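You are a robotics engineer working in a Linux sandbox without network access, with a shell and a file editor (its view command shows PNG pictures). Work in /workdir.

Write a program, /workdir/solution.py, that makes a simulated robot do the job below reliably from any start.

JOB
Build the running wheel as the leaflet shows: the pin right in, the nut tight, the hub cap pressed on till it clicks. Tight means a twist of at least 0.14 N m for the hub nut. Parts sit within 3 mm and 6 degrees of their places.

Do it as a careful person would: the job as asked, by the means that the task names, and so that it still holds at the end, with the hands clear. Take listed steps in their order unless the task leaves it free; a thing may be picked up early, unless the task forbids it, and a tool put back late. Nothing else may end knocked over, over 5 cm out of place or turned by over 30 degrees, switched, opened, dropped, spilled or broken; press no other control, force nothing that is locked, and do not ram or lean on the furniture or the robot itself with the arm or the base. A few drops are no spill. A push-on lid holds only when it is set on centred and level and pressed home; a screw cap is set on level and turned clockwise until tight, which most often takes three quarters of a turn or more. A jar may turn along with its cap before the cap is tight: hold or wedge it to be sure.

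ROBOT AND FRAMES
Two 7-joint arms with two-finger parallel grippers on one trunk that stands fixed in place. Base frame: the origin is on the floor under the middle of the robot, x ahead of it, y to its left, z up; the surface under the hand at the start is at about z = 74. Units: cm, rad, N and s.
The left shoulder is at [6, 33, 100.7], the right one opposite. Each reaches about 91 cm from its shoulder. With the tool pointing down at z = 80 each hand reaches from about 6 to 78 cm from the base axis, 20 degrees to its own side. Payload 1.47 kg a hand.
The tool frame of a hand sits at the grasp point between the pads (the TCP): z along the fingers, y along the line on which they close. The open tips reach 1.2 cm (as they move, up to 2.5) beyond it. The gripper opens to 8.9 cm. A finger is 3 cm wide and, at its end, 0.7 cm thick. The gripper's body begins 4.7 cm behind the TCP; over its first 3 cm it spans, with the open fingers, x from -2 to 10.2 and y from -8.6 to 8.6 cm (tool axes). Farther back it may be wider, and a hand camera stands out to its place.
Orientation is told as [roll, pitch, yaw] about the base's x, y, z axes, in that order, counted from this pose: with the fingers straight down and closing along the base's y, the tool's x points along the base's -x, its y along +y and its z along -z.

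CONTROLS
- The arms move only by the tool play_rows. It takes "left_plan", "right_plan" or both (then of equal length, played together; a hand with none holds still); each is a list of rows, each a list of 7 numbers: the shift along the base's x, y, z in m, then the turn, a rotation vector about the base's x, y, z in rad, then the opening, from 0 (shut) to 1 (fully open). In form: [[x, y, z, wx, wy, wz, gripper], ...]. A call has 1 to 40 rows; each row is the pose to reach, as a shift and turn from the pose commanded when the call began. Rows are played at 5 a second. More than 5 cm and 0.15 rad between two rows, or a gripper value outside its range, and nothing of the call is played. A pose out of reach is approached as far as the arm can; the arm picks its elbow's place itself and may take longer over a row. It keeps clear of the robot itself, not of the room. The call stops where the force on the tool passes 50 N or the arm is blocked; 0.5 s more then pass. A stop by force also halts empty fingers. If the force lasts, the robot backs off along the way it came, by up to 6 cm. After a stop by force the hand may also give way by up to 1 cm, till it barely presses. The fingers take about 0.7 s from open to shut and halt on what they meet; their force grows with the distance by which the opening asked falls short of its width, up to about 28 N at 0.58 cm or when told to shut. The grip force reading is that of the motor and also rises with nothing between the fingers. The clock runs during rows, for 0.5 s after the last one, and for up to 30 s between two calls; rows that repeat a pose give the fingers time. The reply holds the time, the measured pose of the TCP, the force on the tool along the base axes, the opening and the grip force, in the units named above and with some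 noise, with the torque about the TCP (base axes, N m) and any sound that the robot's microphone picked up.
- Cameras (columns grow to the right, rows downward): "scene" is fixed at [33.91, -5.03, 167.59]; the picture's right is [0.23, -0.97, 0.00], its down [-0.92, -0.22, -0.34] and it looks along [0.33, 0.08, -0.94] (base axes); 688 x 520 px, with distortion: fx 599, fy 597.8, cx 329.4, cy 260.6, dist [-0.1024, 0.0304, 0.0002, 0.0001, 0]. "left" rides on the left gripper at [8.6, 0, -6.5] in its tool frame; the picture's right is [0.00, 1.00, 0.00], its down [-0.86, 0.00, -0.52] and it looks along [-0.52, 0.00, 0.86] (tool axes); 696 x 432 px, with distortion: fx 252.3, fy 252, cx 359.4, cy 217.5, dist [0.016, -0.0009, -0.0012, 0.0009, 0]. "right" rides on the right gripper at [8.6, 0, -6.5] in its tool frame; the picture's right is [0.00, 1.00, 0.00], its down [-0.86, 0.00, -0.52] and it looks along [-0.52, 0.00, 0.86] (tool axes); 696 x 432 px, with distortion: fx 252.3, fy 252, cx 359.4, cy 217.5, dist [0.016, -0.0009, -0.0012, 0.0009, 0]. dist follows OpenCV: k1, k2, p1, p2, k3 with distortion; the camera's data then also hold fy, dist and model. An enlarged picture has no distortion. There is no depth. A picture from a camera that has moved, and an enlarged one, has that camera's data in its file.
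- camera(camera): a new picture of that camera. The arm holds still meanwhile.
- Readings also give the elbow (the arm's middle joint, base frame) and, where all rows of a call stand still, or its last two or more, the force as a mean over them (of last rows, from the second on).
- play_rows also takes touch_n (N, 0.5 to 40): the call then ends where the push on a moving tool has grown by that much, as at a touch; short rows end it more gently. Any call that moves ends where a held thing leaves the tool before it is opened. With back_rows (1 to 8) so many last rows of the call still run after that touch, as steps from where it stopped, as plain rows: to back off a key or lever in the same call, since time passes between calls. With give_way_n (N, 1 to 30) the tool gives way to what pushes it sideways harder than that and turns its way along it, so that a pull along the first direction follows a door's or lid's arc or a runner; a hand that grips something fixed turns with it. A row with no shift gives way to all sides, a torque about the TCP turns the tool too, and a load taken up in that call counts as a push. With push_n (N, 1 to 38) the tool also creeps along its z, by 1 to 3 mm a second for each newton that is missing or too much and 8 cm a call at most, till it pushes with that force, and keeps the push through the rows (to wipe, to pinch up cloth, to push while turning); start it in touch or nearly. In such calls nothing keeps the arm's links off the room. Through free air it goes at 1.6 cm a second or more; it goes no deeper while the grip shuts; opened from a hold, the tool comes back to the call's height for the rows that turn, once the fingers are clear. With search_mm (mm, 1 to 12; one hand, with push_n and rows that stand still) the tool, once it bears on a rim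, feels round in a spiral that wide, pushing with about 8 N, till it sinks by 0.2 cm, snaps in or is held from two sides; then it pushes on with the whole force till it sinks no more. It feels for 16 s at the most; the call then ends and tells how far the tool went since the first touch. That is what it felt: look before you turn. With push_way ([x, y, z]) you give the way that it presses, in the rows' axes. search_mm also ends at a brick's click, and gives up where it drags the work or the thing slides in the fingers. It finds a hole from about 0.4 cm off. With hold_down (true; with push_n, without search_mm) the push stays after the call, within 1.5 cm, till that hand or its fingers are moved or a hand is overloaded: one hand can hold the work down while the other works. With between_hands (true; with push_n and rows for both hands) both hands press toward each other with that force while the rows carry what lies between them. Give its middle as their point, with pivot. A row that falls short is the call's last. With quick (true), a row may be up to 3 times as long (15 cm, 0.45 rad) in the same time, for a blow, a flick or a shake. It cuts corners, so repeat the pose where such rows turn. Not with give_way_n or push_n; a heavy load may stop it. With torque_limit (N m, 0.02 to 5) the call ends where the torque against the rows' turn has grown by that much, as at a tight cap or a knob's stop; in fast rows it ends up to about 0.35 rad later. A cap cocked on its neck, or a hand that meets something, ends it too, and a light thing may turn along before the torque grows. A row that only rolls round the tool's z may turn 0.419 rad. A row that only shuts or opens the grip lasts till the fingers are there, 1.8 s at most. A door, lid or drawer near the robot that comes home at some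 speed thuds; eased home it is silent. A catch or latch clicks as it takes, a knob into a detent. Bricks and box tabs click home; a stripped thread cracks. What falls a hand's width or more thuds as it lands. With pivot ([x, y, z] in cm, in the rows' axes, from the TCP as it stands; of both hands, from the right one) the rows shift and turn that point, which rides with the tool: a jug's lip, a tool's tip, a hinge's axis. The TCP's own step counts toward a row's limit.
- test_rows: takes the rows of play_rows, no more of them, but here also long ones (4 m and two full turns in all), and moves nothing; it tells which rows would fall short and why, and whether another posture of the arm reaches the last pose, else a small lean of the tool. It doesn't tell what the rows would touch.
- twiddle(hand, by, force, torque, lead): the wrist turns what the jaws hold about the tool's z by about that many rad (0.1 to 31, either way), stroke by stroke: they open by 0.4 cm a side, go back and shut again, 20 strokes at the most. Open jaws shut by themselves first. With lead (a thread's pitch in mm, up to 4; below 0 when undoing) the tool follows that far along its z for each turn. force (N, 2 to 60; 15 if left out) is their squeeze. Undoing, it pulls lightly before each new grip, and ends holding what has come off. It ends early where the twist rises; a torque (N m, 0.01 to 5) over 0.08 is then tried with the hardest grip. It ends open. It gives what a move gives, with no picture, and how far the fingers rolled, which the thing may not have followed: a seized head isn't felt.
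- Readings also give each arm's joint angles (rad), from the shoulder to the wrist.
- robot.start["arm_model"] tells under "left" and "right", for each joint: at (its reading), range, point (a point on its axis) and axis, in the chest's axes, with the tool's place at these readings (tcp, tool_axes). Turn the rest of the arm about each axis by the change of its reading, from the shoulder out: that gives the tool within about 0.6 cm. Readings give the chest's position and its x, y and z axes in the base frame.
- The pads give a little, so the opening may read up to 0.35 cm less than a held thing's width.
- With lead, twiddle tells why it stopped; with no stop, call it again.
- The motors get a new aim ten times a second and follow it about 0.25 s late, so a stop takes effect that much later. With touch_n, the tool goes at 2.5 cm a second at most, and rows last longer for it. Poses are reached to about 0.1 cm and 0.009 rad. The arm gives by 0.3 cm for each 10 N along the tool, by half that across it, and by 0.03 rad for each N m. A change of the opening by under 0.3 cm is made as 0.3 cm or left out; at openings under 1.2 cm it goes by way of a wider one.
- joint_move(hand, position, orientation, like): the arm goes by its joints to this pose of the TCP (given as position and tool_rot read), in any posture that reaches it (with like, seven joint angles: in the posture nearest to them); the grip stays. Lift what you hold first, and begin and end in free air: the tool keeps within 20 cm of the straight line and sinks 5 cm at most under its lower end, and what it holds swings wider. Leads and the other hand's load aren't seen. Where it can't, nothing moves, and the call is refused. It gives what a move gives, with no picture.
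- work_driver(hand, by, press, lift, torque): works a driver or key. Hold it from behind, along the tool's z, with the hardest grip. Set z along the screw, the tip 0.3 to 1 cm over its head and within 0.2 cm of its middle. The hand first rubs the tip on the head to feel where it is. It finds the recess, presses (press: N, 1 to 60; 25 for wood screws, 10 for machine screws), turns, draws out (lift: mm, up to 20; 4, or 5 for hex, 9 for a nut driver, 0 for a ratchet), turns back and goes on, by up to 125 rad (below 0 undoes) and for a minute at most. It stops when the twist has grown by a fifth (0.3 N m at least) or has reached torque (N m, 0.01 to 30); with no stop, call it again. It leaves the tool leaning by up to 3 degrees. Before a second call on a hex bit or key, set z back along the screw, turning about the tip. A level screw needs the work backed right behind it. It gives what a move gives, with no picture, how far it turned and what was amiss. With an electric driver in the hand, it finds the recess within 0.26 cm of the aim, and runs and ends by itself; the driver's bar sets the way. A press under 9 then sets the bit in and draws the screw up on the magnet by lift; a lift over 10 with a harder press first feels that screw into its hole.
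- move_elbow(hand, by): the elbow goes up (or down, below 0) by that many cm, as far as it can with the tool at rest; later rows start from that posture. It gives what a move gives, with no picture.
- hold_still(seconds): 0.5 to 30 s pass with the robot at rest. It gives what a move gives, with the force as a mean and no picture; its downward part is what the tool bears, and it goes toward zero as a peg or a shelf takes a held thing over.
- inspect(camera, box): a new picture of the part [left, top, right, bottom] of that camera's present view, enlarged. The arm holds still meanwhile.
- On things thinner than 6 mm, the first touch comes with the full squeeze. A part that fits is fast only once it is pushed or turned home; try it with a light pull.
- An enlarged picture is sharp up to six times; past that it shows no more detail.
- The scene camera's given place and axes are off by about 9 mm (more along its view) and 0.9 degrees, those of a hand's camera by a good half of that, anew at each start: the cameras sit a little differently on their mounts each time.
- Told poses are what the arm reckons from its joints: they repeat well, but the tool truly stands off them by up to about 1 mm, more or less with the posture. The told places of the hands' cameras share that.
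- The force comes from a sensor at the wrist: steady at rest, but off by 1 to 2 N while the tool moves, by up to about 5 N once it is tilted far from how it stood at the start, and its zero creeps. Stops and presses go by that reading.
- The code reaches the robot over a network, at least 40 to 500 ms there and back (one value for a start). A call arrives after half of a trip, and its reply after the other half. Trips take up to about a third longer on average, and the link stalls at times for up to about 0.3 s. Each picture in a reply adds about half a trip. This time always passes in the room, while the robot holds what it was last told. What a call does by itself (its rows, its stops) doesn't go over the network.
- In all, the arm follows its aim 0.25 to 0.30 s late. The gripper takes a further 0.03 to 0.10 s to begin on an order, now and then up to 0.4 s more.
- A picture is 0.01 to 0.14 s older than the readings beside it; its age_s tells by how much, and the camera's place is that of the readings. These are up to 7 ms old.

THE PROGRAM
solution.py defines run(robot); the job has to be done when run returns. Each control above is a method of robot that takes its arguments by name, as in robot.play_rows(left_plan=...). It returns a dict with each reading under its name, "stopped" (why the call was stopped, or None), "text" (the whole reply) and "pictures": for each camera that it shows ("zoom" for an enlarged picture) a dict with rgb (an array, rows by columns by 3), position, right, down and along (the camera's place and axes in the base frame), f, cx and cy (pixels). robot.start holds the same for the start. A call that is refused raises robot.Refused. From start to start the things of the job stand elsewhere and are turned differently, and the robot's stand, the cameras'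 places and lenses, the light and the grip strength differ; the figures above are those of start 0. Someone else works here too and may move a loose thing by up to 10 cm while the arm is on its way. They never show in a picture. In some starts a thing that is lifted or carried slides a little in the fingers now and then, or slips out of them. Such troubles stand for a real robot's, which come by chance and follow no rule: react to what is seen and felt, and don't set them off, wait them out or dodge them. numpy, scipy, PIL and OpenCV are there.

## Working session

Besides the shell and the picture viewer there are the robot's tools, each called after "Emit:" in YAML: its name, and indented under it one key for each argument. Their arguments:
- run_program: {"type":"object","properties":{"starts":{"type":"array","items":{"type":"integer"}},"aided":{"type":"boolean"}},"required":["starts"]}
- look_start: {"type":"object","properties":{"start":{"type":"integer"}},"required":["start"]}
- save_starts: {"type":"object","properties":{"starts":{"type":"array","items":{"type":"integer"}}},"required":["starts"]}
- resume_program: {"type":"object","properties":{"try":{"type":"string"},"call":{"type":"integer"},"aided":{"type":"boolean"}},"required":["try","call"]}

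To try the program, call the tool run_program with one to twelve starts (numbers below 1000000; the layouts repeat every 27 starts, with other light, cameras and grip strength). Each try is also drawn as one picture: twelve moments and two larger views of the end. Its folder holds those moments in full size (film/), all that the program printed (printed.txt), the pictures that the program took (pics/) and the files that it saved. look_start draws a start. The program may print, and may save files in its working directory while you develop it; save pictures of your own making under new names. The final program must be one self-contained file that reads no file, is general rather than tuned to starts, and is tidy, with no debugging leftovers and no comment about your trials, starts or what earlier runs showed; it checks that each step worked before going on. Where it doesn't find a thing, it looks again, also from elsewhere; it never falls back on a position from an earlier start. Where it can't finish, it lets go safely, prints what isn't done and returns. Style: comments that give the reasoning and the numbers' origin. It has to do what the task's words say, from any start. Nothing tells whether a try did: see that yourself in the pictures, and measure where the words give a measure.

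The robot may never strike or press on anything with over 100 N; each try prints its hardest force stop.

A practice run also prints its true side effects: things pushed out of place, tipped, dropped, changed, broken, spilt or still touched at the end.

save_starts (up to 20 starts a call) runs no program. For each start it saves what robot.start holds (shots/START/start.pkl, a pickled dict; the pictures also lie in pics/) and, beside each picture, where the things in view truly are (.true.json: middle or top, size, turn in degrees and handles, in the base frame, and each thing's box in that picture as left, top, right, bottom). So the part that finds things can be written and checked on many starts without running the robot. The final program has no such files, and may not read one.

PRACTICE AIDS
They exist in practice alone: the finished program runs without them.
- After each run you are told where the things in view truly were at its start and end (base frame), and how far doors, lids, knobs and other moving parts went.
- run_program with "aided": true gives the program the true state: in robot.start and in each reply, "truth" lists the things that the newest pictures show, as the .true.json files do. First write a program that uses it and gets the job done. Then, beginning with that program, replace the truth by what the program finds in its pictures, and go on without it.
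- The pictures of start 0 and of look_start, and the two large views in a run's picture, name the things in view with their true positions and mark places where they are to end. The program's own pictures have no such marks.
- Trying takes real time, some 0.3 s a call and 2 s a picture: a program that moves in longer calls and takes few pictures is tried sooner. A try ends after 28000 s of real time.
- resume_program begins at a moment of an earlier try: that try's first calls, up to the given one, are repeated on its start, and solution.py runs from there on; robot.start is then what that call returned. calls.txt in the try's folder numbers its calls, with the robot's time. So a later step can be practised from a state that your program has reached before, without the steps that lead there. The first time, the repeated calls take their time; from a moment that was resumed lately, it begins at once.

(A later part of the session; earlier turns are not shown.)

```bash
cd /workdir; ls; wc -l src/* dev/*.py
```

```text
build.py
crop.py
dev
lg.sh
log.txt
mont.py
pics
runs
shots
show.sh
solution.py
src
start0
v
   65 src/10_math.py
  155 src/20_vision.py
  160 src/25_shapes.py
   57 src/27_colour.py
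   62 src/28_poses.py
  190 src/30_arm.py
  248 src/35_bench.py
  212 src/40_handle.py
  251 src/50_build.py
   40 dev/base.py
   62 dev/dbg.py
   16 dev/e1.py
   24 dev/e2.py
   16 dev/e3.py
   22 dev/e4.py
   21 dev/e5.py
    9 dev/e6.py
   21 dev/ex.py
   21 dev/kin.py
   17 dev/lay.py
   16 dev/lib.py
   12 dev/mont.py
    6 dev/t.py
    5 dev/t2.py
   60 dev/vis.py
 1768 total
```

```bash
cd /workdir; cat src/10_math.py src/20_vision.py
```

```text
import collections
import functools
import itertools

import cv2
import numpy as np
from scipy.spatial.transform import Rotation

X, Y, Z = np.eye(3)
DOWN = np.diag([-1.0, 1.0, -1.0])   # tool axes with the fingers down and the camera toward the robot
FAR = np.diag([1.0, -1.0, -1.0])    # the same with the camera on the far side: the middle of the wrist's range
LEVEL = np.array([[0, 0, 1.0], [0, -1, 0], [1, 0, 0]])     # fingers pointing ahead, camera on top


class Trouble(Exception):
    """A step did not work out; the caller may try it again."""


def norm(v):
    return float(np.linalg.norm(v))


def unit(v):
    v = np.asarray(v, float)
    return v / np.maximum(np.linalg.norm(v, axis=-1, keepdims=True), 1e-12)


def rotation(vector):
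    return cv2.Rodrigues(np.asarray(vector, float))[0]


def turn(axis, degrees):
    return rotation(unit(axis) * np.radians(degrees))


def rotvec(R):
    return Rotation.from_matrix(R).as_rotvec()


def angle(a, b):
    """Degrees between two directions."""
    return float(np.degrees(np.arccos(np.clip(unit(a) @ unit(b), -1, 1))))


def swing(a, b):
    """The smallest rotation that takes direction a to direction b."""
    return turn(np.cross(a, b) + 1e-9 * np.cross(a, [0.3, 0.5, 0.1]), angle(a, b))


def across(v, axis):
    """The part of v at right angles to axis."""
    return v - unit(axis) * (v @ unit(axis))


def frame(y, z):
    """Axes with this z, and their y as near to the given one as that allows."""
    z = unit(z)
    y = unit(across(np.asarray(y, float), z))
    return np.stack([np.cross(y, z), y, z], 1)


def crossing(rays):
    """The point nearest to some lines, each given by a point and a direction."""
    aside = [np.eye(3) - np.outer(way, way) for _, way in rays]
    return np.linalg.solve(sum(aside), sum(A @ point for A, (point, _) in zip(aside, rays)))


# ---------------------------------------------------------------- pictures and edge fitting

FAINT = 0.07     # the least step in tone, per pixel, that is an edge and not grain


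def blur(image, sigma=1.0):
    return cv2.GaussianBlur(image, (0, 0), sigma)


def sample(image, uv):
    uv = np.clip(uv, -9999, 9999).astype(np.float32)
    return cv2.remap(image, uv[..., 0], uv[..., 1], cv2.INTER_LINEAR, borderMode=cv2.BORDER_REPLICATE)


class View:
    """A picture with its camera: place C and axes R (columns: right, down, along)."""

    def __init__(self, picture, C, R, gain=(1, 1, 1)):
        self.rgb = picture["rgb"].astype(np.float32) * np.float32(gain)
        self.f = np.array([picture["f"], picture.get("fy", picture["f"])])
        self.c = np.array([picture["cx"], picture["cy"]])
        self.dist = np.array(picture.get("dist", np.zeros(5)), float)
        self.C, self.R = C, R
        self.tones = blur(np.sqrt(self.rgb))   # the root lets edges in shadow count as well

    def pixel(self, points):
        q = (np.asarray(points, float) - self.C) @ self.R
        x, y = q[..., 0] / np.maximum(q[..., 2], 0.3), q[..., 1] / np.maximum(q[..., 2], 0.3)
        k1, k2, p1, p2 = self.dist[:4]
        rr = np.minimum(x * x + y * y, 4)
        k = 1 + k1 * rr + k2 * rr * rr
        return np.stack([x * k + 2 * p1 * x * y + p2 * (rr + 2 * x * x),
                         y * k + 2 * p2 * x * y + p1 * (rr + 2 * y * y)], -1) * self.f + self.c

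    def shows(self, uv, margin=3):
        rows, columns = self.rgb.shape[:2]
        return ((uv[..., 0] >= margin) & (uv[..., 0] < columns - margin)
                & (uv[..., 1] >= margin) & (uv[..., 1] < rows - margin))

    def ray(self, uv):
        uv = np.asarray(uv, float)
        K = np.array([[self.f[0], 0, self.c[0]], [0, self.f[1], self.c[1]], [0, 0, 1]])
        flat = cv2.undistortPoints(uv.reshape(-1, 1, 2), K, self.dist).reshape(uv.shape)
        return unit(np.concatenate([flat, np.ones(uv.shape[:-1] + (1,))], -1) @ self.R.T)

    def at_height(self, uv, z):
        ray = self.ray(uv)
        return self.C + ray * ((z - self.C[2]) / np.minimum(ray[..., 2], -1e-3))[..., None]

    def scale(self, point):
        """Pixels to the centimetre at that point."""
        return self.f[0] / max((point - self.C) @ self.R[:, 2], 0.3)


# An outline is an array of samples, each of two points: one on the edge and one a little further along it.

def segment(a, b, n=20):
    a, b = np.array(a, float), np.array(b, float)
    points = a + (np.arange(n)[:, None] + 0.5) / n * (b - a)
    return np.stack([points, points + 0.01 * unit(b - a)], 1)


def circle(radius, height, at=np.zeros(3), axis=Z, step=0.2):
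    t = np.linspace(0, 2 * np.pi, min(12 + int(6 * radius / step), 90), endpoint=False)[:, None]
    first = unit(across(np.array([0.3, 0.5, 0.1]), axis))
    out = np.cos(t) * first + np.sin(t) * np.cross(axis, first)
    points = at + height * axis + radius * out
    return np.stack([points, points + 0.01 * np.cross(axis, out)], 1)


def normals(view, outline):
    """The samples' pixels and the outline's normals there, to the left of its course."""
    uv = view.pixel(outline)
    return uv[..., 0, :], unit(uv[..., 1, :] - uv[..., 0, :])[..., ::-1] * [1, -1]


def strength(change):
    """In a colour picture any change is an edge; in a grey one only a rise along the normal."""
    return np.linalg.norm(change, axis=2) if change.ndim == 3 else np.maximum(-change, 0)


def nearest_edges(image, uv, normal, reach):
    """For each sample, the best edge within `reach` pixels along its normal, and that edge's strength."""
    steps = np.arange(-reach - 1, reach + 2)
    along = normal[:, ::-1] * [1.5, -1.5]      # averaging along the edge quiets the grain
    profile = sum(sample(image, (uv + k * along)[:, None] + normal[:, None] * steps[:, None]) for k in (-1, 0, 1))
    slope, steps = strength(profile[:, :-2] - profile[:, 2:]) / 6, steps[1:-1]
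    peak = np.zeros(slope.shape, bool)
    peak[:, 1:-1] = (slope[:, 1:-1] >= slope[:, :-2]) & (slope[:, 1:-1] > slope[:, 2:])
    j = np.clip(np.argmax(peak * np.sqrt(slope) * np.exp(-0.8 * (steps / reach) ** 2), 1), 1, 2 * reach - 1)
    i = np.arange(len(uv))
    a, b, c = slope[i, j - 1], slope[i, j], slope[i, j + 1]
    offset = steps[j] + np.clip(0.5 * (a - c) / np.minimum(a - 2 * b + c, -1e-9), -1, 1)
    return uv + normal * offset[:, None], b * peak[i, j]


def support(view, image, outlines, step):
    """How much edge there is under each of many trial outlines, which lie about `step` cm apart."""
    uv, normal = normals(view, outlines[:, ::1 + outlines.shape[1] // 120])
    width = max(1.0, 0.6 * step * view.scale(outlines[0, 0, 0]))
    soft, normal = blur(image, width), (width + 0.7) * normal
    slope = strength(sample(soft, uv - normal) - sample(soft, uv + normal)) * view.shows(uv)
    return np.sqrt(np.minimum(slope / (np.percentile(slope, 97) + 1e-6), 1)).mean(1)


def best_shift(views, images, outlines, axes, sweep):
    """The shift, of up to `sweep` cm along each of `axes`, that lays the outlines on the most edge."""
    sweep = np.array(sweep, float)
    free = sweep[sweep > 0]
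    step = (np.prod(2 * free) / 7 ** (1 + len(free))) ** (1 / len(free))
    shifts = np.stack(np.meshgrid(*[np.linspace(-s, s, 1 + int(2 * s / step + 0.9)) for s in sweep]), -1).reshape(-1, 3)
    return shifts[np.argmax(sum(support(view, image, outline + (shifts @ axes.T)[:, None, None], step)
                                for view, image, outline in zip(views, images, outlines)))]


def locate(views, edges, pose, slack, axes=np.eye(3), sweep=None, reaches=(12, 7, 4, 3), image=None):
    """Fit a rigid thing to the edges in some views. edges(view, p, R) is its outline at a pose. slack tells
    how far the true pose may be from the given one: cm along `axes`, then degrees about them. With sweep,
    that many cm along each axis are searched first. Returns the pose, and the share of the outline that
    lies on an edge in the picture."""
    sigma, x = np.r_[slack[:3], np.radians(slack[3:])] + 1e-5, np.zeros(6)
    images = [view.tones if image is None else image(view) for view in views]

    def posed(x):
        return pose[0] + axes @ x[:3], rotation(axes @ x[3:]) @ pose[1]

    if sweep is not None:
        x[:3] = best_shift(views, images, [edges(view, *pose) for view in views], axes, sweep)
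    for reach in reaches:
        (p, R), aims = posed(x), []
        for view, picture in zip(views, images):
            outline = edges(view, p, R)
            uv, normal = normals(view, outline)
            found, power = nearest_edges(picture, uv, normal, reach)
            weight = np.minimum(power / max(0.4 * np.median(power), FAINT), 1) ** 2
            aims.append(((outline[:, 0] - p) @ R, found, normal, weight * view.shows(uv), view.shows(uv)))
        weight, shown = [np.concatenate([aim[k] for aim in aims]) for k in (3, 4)]

        def misses(x):
            p, R = posed(x)
            return np.concatenate([((view.pixel(p + points @ R.T) - found) * normal).sum(1)
                                   for view, (points, found, normal, _, _) in zip(views, aims)])

        for _ in range(3):
            miss = misses(x)
            J = np.stack([(misses(x + 1e-4 * step) - miss) / 1e-4 for step in np.eye(6)], 1)
            # Cauchy weights; neighbouring samples err alike, so five of them count as one.
            W = 0.2 * weight / (max(0.6, reach / 5) ** 2 + miss ** 2)
            x = x - np.linalg.solve(J.T @ (J * W[:, None]) + np.diag(sigma ** -2.0), J.T @ (W * miss) + x / sigma ** 2)
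    near = max(1.5, 0.045 * views[0].scale(pose[0]))       # pixels; chamfers and knurls stray about half a millimetre
    share = np.sum((np.abs(misses(x)) < near) & (weight > 0.5)) / max(shown.sum(), 0.6 * len(shown))
    dbg_fit(views, edges, posed(x), share)  #DBG
    return posed(x), float(share)
```

```bash
cd /workdir; cat src/25_shapes.py src/27_colour.py src/28_poses.py
```

```text
# ---------------------------------------------------------------- shapes

class Box:
    def __init__(self, x, y, z):
        self.low, self.high = np.sort(np.array([x, y, z], float), 1).T

    def distance(self, points):
        """Below zero inside; outside it is never more than the true distance."""
        return np.maximum(self.low - points, points - self.high).max(-1)

    def lines(self, eye=None, step=0.3):
        corners = np.array(list(itertools.product(*zip(self.low, self.high))))
        return [segment(a, b, n=int(min(4 + norm(a - b) / step, 40))) for a, b in itertools.combinations(corners, 2)
                if np.count_nonzero(a - b) == 1]

    def skin(self, step):
        sides = [np.linspace(a, b, 2 + int((b - a) / step)) for a, b in zip(self.low, self.high)]
        points = np.stack(np.meshgrid(*sides), -1).reshape(-1, 3)
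        return points[self.distance(points) > -1e-6]


class Tube:
    """A cylinder or cone about the line from `at` along `axis`, between two heights on it."""

    def __init__(self, radii, heights, hole=-9.0, at=(0, 0, 0), axis=Z):
        self.radii, self.heights, self.hole = np.broadcast_to(radii, 2), np.array(heights, float), hole
        self.at, self.axis = np.array(at, float), axis

    def distance(self, points):
        h = (points - self.at) @ self.axis
        r = np.sqrt(np.maximum(((points - self.at) ** 2).sum(-1) - h * h, 0))
        return np.maximum(np.maximum(self.heights[0] - h, h - self.heights[1]),
                          np.maximum(r - np.interp(h, self.heights, self.radii), self.hole - r))

    def lines(self, eye):
        """The two straight sides of its silhouette, if it shows any from there."""
        toward, (r, r2), (h, h2) = eye - self.at, self.radii, self.heights
        aside = across(toward, self.axis)
        cosine = (r + (r2 - r) * (toward @ self.axis - h) / (h2 - h)) / (norm(aside) + 1e-9)
        if abs(cosine) >= 1:
            return []
        outs = [rotation(self.axis * side * np.arccos(cosine)) @ unit(aside) for side in (-1, 1)]
        n = min(2 + int(7 * (h2 - h) * norm(aside) / norm(toward)), 30)
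        return [segment(self.at + h * self.axis + r * out, self.at + h2 * self.axis + r2 * out, n=n) for out in outs]

    def skin(self, step):
        return np.concatenate([circle(np.interp(h, self.heights, self.radii), h, self.at, self.axis, step)[:, 0]
                               for h in np.linspace(*self.heights, 2 + int(np.ptp(self.heights) / step))])


class Thing:
    """A rigid thing at the pose (p, R): solids, and further edges that show on them, in its own frame."""

    def __init__(self, name, solids, marks=(), p=np.zeros(3), R=np.eye(3)):
        self.name, self.solids, self.marks, self.p, self.R = name, list(solids), list(marks), np.array(p, float), R

    def at(self, p, R=None):
        return Thing(self.name, self.solids, self.marks, p, self.R if R is None else R)

    def carried(self, p, R):
        """Where it is, if its pose is told in the frame (p, R)."""
        return self.at(p + R @ self.p, R @ self.R)

    def within(self, p, R):
        """Its pose, told in the frame (p, R)."""
        return self.at((self.p - p) @ R, R.T @ self.R)

    def point(self, *local):
        return self.p + self.R @ np.array(local, float)

    def distance(self, points):
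        local = (points - self.p) @ self.R
        return np.min([solid.distance(local) for solid in self.solids], 0)

    def skin(self, step=0.5):
        return self.p + np.concatenate([solid.skin(step) for solid in self.solids]) @ self.R.T

    def outline(self, view, others=()):
        """The edges that a camera sees of it, past itself and past other things."""
        eye = (view.C - self.p) @ self.R
        lines = self.p + np.concatenate(self.marks + [l for solid in self.solids for l in solid.lines(eye)]) @ self.R.T
        sight = lines[:, :1] + unit(view.C - lines[:, :1]) * np.geomspace(0.05, 12, 36)[:, None]
        seen = self.distance(sight).min(1) > -0.012
        for other in others:
            seen &= other.distance(sight[:, 12:]).min(1) > 0.03
        return lines[seen] if seen.any() else lines[:1]

    def fit(self, views, slack, others=(), **options):
        """The thing moved onto its edges in these views, and the share of its outline that was found."""
        pose, share = locate(views, lambda view, p, R: self.at(p, R).outline(view, others), (self.p, self.R),
                             slack, **options)
        return self.at(*pose), share


def ring(name, radius, height, *marks):
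    """A part with an 8.5 mm bore about its z, with the origin in its middle."""
    ends = (-height / 2, height / 2)
    return Thing(name, [Tube(radius, ends, 0.425)], [circle(r, h) for r in (radius, 0.425, *marks) for h in ends])


# The parts, as measured in enlarged pictures. Round parts go on with their -z ahead.
WASHER = ring("washer", 1.285, 0.4)
SPACER = ring("spacer", 0.795, 1.2)
BEARING = ring("bearing", 1.09, 0.7, 0.612, 0.9)
NUT = ring("nut", 1.455, 1.4)
CAP = Thing("cap", [Tube(0.89, (-0.8, 0.5)), Tube((0.89, 0.45), (0.5, 0.8))],
            [circle(0.89, -0.8), circle(0.43, -0.8), circle(0.89, 0.5)])
PIN = Thing("pin", [Tube(0.8, (-1, 1)), Tube(0.3, (-6.8, -1)), Tube((0.17, 0.3), (-7.2, -6.8))],
            [circle(0.8, -1), circle(0.8, 1), circle(0.17, -7.2)])
DRUM = Thing("drum", [Tube(9.45, (0, 6.2), 9.1), Tube(9.45, (0, 0.35), 1.11), Tube(1.67, (0, 1.6), 1.11),
                      Tube(1.11, (0.4, 1.2), 0.453)],
             [circle(9.45, 0), circle(9.45, 6.2), circle(9.1, 6.2), circle(9.1, 0.35),
              circle(1.67, 1.6), circle(1.11, 1.6), circle(0.453, 1.2)])

# Foot and upright share one frame once they are joined: its origin is the floor of the socket, z runs up
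# the upright, and the axle points along -x.
FACE, AXLE_TIP, AXLE_HEIGHT = -0.7, -7.1, 12.4
SOCKET_TOP, SOCKET_SIDE, PIN_HEIGHT = 3.4, 3.2, 1.8
AXLE_END = Thing("axle", [Tube(0.4, (AXLE_TIP + 0.12, AXLE_TIP + 1.6), at=Z * AXLE_HEIGHT, axis=X)],
                 [circle(0.28, AXLE_TIP, Z * AXLE_HEIGHT, X, 0.07)])
UPRIGHT = Thing("upright", [Box((FACE, -FACE), (-1.8, 1.8), (0, 14.6)),
                            Tube(0.4, (AXLE_TIP + 0.12, FACE), at=Z * AXLE_HEIGHT, axis=X)],
                [circle(0.28, AXLE_TIP, Z * AXLE_HEIGHT, X)])
FOOT = Thing("foot", [Box((-10.5, 2.5), (-7.5, 7.5), (-1, 0)),
                      Box((-1.8, 1.8), (-SOCKET_SIDE, SOCKET_SIDE), (0, SOCKET_TOP))],
             Box((-0.72, 0.72), (-1.83, 1.83), (SOCKET_TOP - 1, SOCKET_TOP)).lines()
             + [circle(0.35, side * SOCKET_SIDE, Z * PIN_HEIGHT, Y) for side in (-1, 1)])

# The workplace. What stands on and round the board is told from the middle of its top.
TABLE_Z, BOARD_TOP, PEG_SHOULDER = 74.0, 0.9, 0.8
TABLE = Thing("table", [Box((25, 130), (-80, 80), (0, TABLE_Z))])
BOARD = Thing("board", [Box((-14.5, 14.5), (-34, 34), (-BOARD_TOP, 0))])
FIXTURES = Thing("fixtures",
                 [Tube(0.7, (0, PEG_SHOULDER), at=(x, y, 0)) for x in (1.5, 7.5) for y in (-21.5, -28)]
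                 + [Box((x - 0.5, x + 0.5), (-16.1, -10.9), (0, 1.3)) for x in (-2.55, 5.6)]      # upright's cradle
                 + [Box((-12.2, -10.2), (-11.9, -10.9), (0, 1.1)), Box((-11.7, -10.7), (-18.2, -16.8), (0, 0.4))])
KEEP_OUT = [Thing("basket and wall", [Box((-2.8, 23), (-62, -36), (-1, 7.5)), Box((0, 21), (-60, -39), (0, 11)),
                                      Box((-80, 80), (-80, -62), (-1, 90))]),
            Thing("leaflet", [Box((0, 40), (-26, 26), (-9, 0))], p=(18.6, 0, -BOARD_TOP), R=turn(Y, -55))]


def fingertips(opening):
    """How far the tips stand beyond the TCP: they swing on 5 cm links, furthest out at an opening of 2.1 cm."""
    return np.sqrt(25 - (opening / 2 - 1.05) ** 2) - 2.47


@functools.lru_cache(None)
def hand_shape(millimetres):
    """The gripper in its tool frame at an opening, and points on its skin, closer together on the fingers."""
    half, tip = millimetres / 20, fingertips(millimetres / 10)
    fingers = [Box((-wide, wide), (side * half, side * (half + thick)), (tip - back, tip - front))
               for side in (-1, 1) for wide, thick, back, front in ((1.45, 0.75, 0.8, 0), (1.6, 1.3, 4.3, 0.8))]
    span = 5 + 0.8 * half
    body = [Box((-1.6, 1.6), (side * half, side * (half + 3.4)), (tip - 7, tip - 4.3)) for side in (-1, 1)]
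    body += [Box((-2.2, 3.75), (-span, span), (-7.7, -4.7)), Box((-3.75, 3.75), (-5.2, 5.2), (-14, -7.7)),
             Box((-6.1, 0), (-3.5, 3.5), (-12.3, -8)), Box((7.3, 10.8), (-2.6, 2.6), (-10.2, -6)),     # box, camera
             Tube(4.8, (-28, -14))]
    return Thing("hand", fingers + body), np.concatenate([Thing("", fingers).skin(0.4), Thing("", body).skin(1.4)])


# ---------------------------------------------------------------- finding things by their colour

CELL = 0.1      # cm to a pixel of a top view

# What each thing's patch of colour is like from above: its area (cm2), its length, its height over the
# table, and the width of specks and of gaps that do not count (cm).
PATCH = {"board": (1300, 68, 0.9, 1.5, 0.3), "foot": (192, 15.5, 2.5, 0.8, 0.3), "upright": (53, 14.8, 3.0, 0.8, 0.3),
         "drum": (290, 21, 4.0, 0.3, 2.0), "pin": (3.3, 2.1, 1.5, 0.5, 0.3), "washer": (4.7, 2.55, 2.0, 0.4, 0.3),
         "spacer": (2.4, 1.8, 1.5, 0.4, 0.3), "bearing": (1.4, 1.75, 2.3, 0.1, 0.3), "nut": (7.0, 3.1, 1.8, 0.4, 0.3),
         "cap": (2.6, 1.8, 1.8, 0.3, 0.3)}


def coloured(view, name):
    """The pixels that have this thing's colour. Light and exposure differ from picture to picture, so colours
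    are taken as multiples of the board's, or failing that of the table's, which is (2.2, 1.7, 1.45) boards."""
    rgb = blur(view.rgb, 0.7)
    r, g, b = rgb.transpose(2, 0, 1)
    board = (r < 1.05 * g) & (r > 0.72 * g) & (b < 1.1 * g) & (r < 0.7 * np.percentile(r, 92))    # dull green
    light = np.median(rgb[board], 0) if board.mean() > 0.1 else np.median(rgb, (0, 1)) / [2.2, 1.7, 1.45]
    r, g, b = (rgb / light).transpose(2, 0, 1)
    if name == "board":
        return board & (g < 1.35)
    if name == "spacer":                                            # black, without a shadow's green
        return (g < 0.42) | ((g < 1.1) & (r > 1.07 * g) & (b > 0.9 * g))
    if name in ("pin", "bearing"):                                  # red head, red seal
        return (r > 1.1) & (g < 0.55 * r)
    if name in ("cap", "drum"):                                     # mint
        return (g > 0.6) & (g > np.where(g > 1.4, 1, 1.13) * r) & (b > 1.06 * r)
    if name == "nut":                                               # yellow
        return (g > 0.7) & (b < 0.42 * g)
    if name == "washer":                                            # white
        return (b > 1.8) & (b > 0.98 * g) & (g < 1.02 * r)
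    return (r > 1.1 * g) & (g > 1.1) & (b > 0.45 * g) & (b < 0.8 * g)      # beech wood


def patches(views, name):
    """The patches on the table that could be this thing: for each how unlike it is, its middle, and the
    direction of its length. The views are laid over each other, as a big thing may fill more than one."""
    area, length, height, speck, gap = PATCH[name]
    corner = np.array([20, -45, TABLE_Z + height])      # of the 80 x 105 cm that the arms can reach
    coarse = corner + np.stack(np.meshgrid(np.arange(80) + 0.5, np.arange(105) + 0.5, 0), -1)[:, :, 0]
    mask = np.zeros((round(105 / CELL), round(80 / CELL)), np.uint8)
    for view in views:
        uv = cv2.resize(view.pixel(coarse).astype(np.float32), mask.shape[::-1])
        mask |= (sample(coloured(view, name).astype(np.float32), uv) > 0.5) & view.shows(uv)
    for operation, width in ((cv2.MORPH_OPEN, speck), (cv2.MORPH_CLOSE, gap)):
        mask = cv2.morphologyEx(mask, operation, cv2.getStructuringElement(cv2.MORPH_ELLIPSE, (round(width / CELL),) * 2))
    dbg_mask(name, mask)  #DBG
    _, labels, stats, _ = cv2.connectedComponentsWithStats(mask)
    misfit = np.abs(np.log(stats[:, 4] * CELL ** 2 / area))
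    for k in np.flatnonzero(misfit[1:] < 1) + 1:
        middle, sides, degrees = cv2.minAreaRect(np.argwhere(labels == k)[:, ::-1].astype(np.float32))
        unlike = misfit[k] + 2 * abs(np.log((max(sides) + 1) * CELL / length))
        if unlike < 1.2:
            yield unlike, corner + CELL * np.r_[middle, 0], turn(Z, degrees + 90 * (sides[1] > sides[0])) @ X


# ---------------------------------------------------------------- how a loose thing lies

SURE = 0.55     # the least share of its outline that a thing must show to count as seen


def rough_pose(shape, p, way):
    """A thing's likely pose from the middle of its patch of colour and the direction of that patch's length."""
    if shape.name == "foot":
        R = frame(way * np.sign(way[1]), Z)
        return shape.at(p + R @ [4, 0, -0.6], R)
    if shape.name == "upright":
        way = way * np.sign(way[0])
        return shape.at(p - 7.3 * way - 0.4 * Z, frame(np.cross(Z, way), way))
    return shape.at(p - 3.3 * Z * (shape.name == "drum"), np.eye(3))


def close_up(thing):
    """Where to aim at a thing, how many cm the picture is to span, and from how far."""
    middle, size, distance = {"foot": ((-4, 0, 1), 22, 30), "upright": ((-2, 0, 7.5), 20, 28), "drum": ((0, 0, 3), 25, 32),
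                              "pin": ((0, 0, 0), 16, 24)}.get(thing.name, ((0, 0, 0), 7, 22))
    return thing.point(*middle), size, distance


def trial_poses(guess, middle, views):
    """Groups of poses in which a thing may lie about this middle, the likelier group first."""
    if guess.name in ("foot", "upright"):
        yield [guess]
        yield [guess.at(guess.p - middle).carried(middle, turn(Z, 180))]
    elif guess.name == "drum":
        yield [guess]
    elif guess.name == "pin":
        # The red head is known; the shaft is tried all round it, level or sloping over an edge.
        turns = np.array([turn(Z, yaw) @ turn(Y, 90 - slope) for yaw in range(0, 360, 3) for slope in range(-16, 21, 4)])
        lines = np.concatenate([line for solid in guess.solids for line in solid.lines(-30 * X)])
        outlines = middle + np.einsum("mij,nkj->mnki", turns, lines)
        score = sum(support(view, view.tones, outlines, 0.15) for view in views)
        for _ in range(3):
            best = turns[np.argmax(score)]
            score[turns[:, :, 2] @ best[:, 2] > 0.98] = 0
            yield [guess.at(middle, best)]
    else:
        both = guess.name == "cap"      # the only one whose two ends differ
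        yield [guess.at(middle, turn(Y, tilt)) for tilt in (0, 180)[:1 + both]]
        yield [guess.at(middle, turn(Z, yaw) @ turn(Y, tilt)) for tilt, yaws in (
            (90, range(0, 180 + 180 * both, 30)), (25, range(0, 360, 60)), (155, range(0, 360 * both, 60))) for yaw in yaws]


def fit_loose(guess, middle, views, others):
    """The pose that explains the most edge, and the share of the outline that it explains."""
    sweep = {"foot": [2.5, 2.5, 0], "upright": [2, 2, 1], "drum": [2.5, 2.5, 1], "pin": None}.get(guess.name, [0.8] * 3)
    results = []
    for group in trial_poses(guess, middle, views):
        for trial in group:
            thing, share = trial.fit(views, [1, 1, 1, 12, 12, 12], others, sweep=sweep)
            # Edges found count for a pose and edges missing against it: that tells a cap's two ends apart.
            results.append(((share - 0.5) * len(thing.outline(views[0])) ** 0.3, share, thing))
        _, share, thing = max(results, key=lambda result: result[0])
        if share > 0.8:
            break
    return thing, share
```

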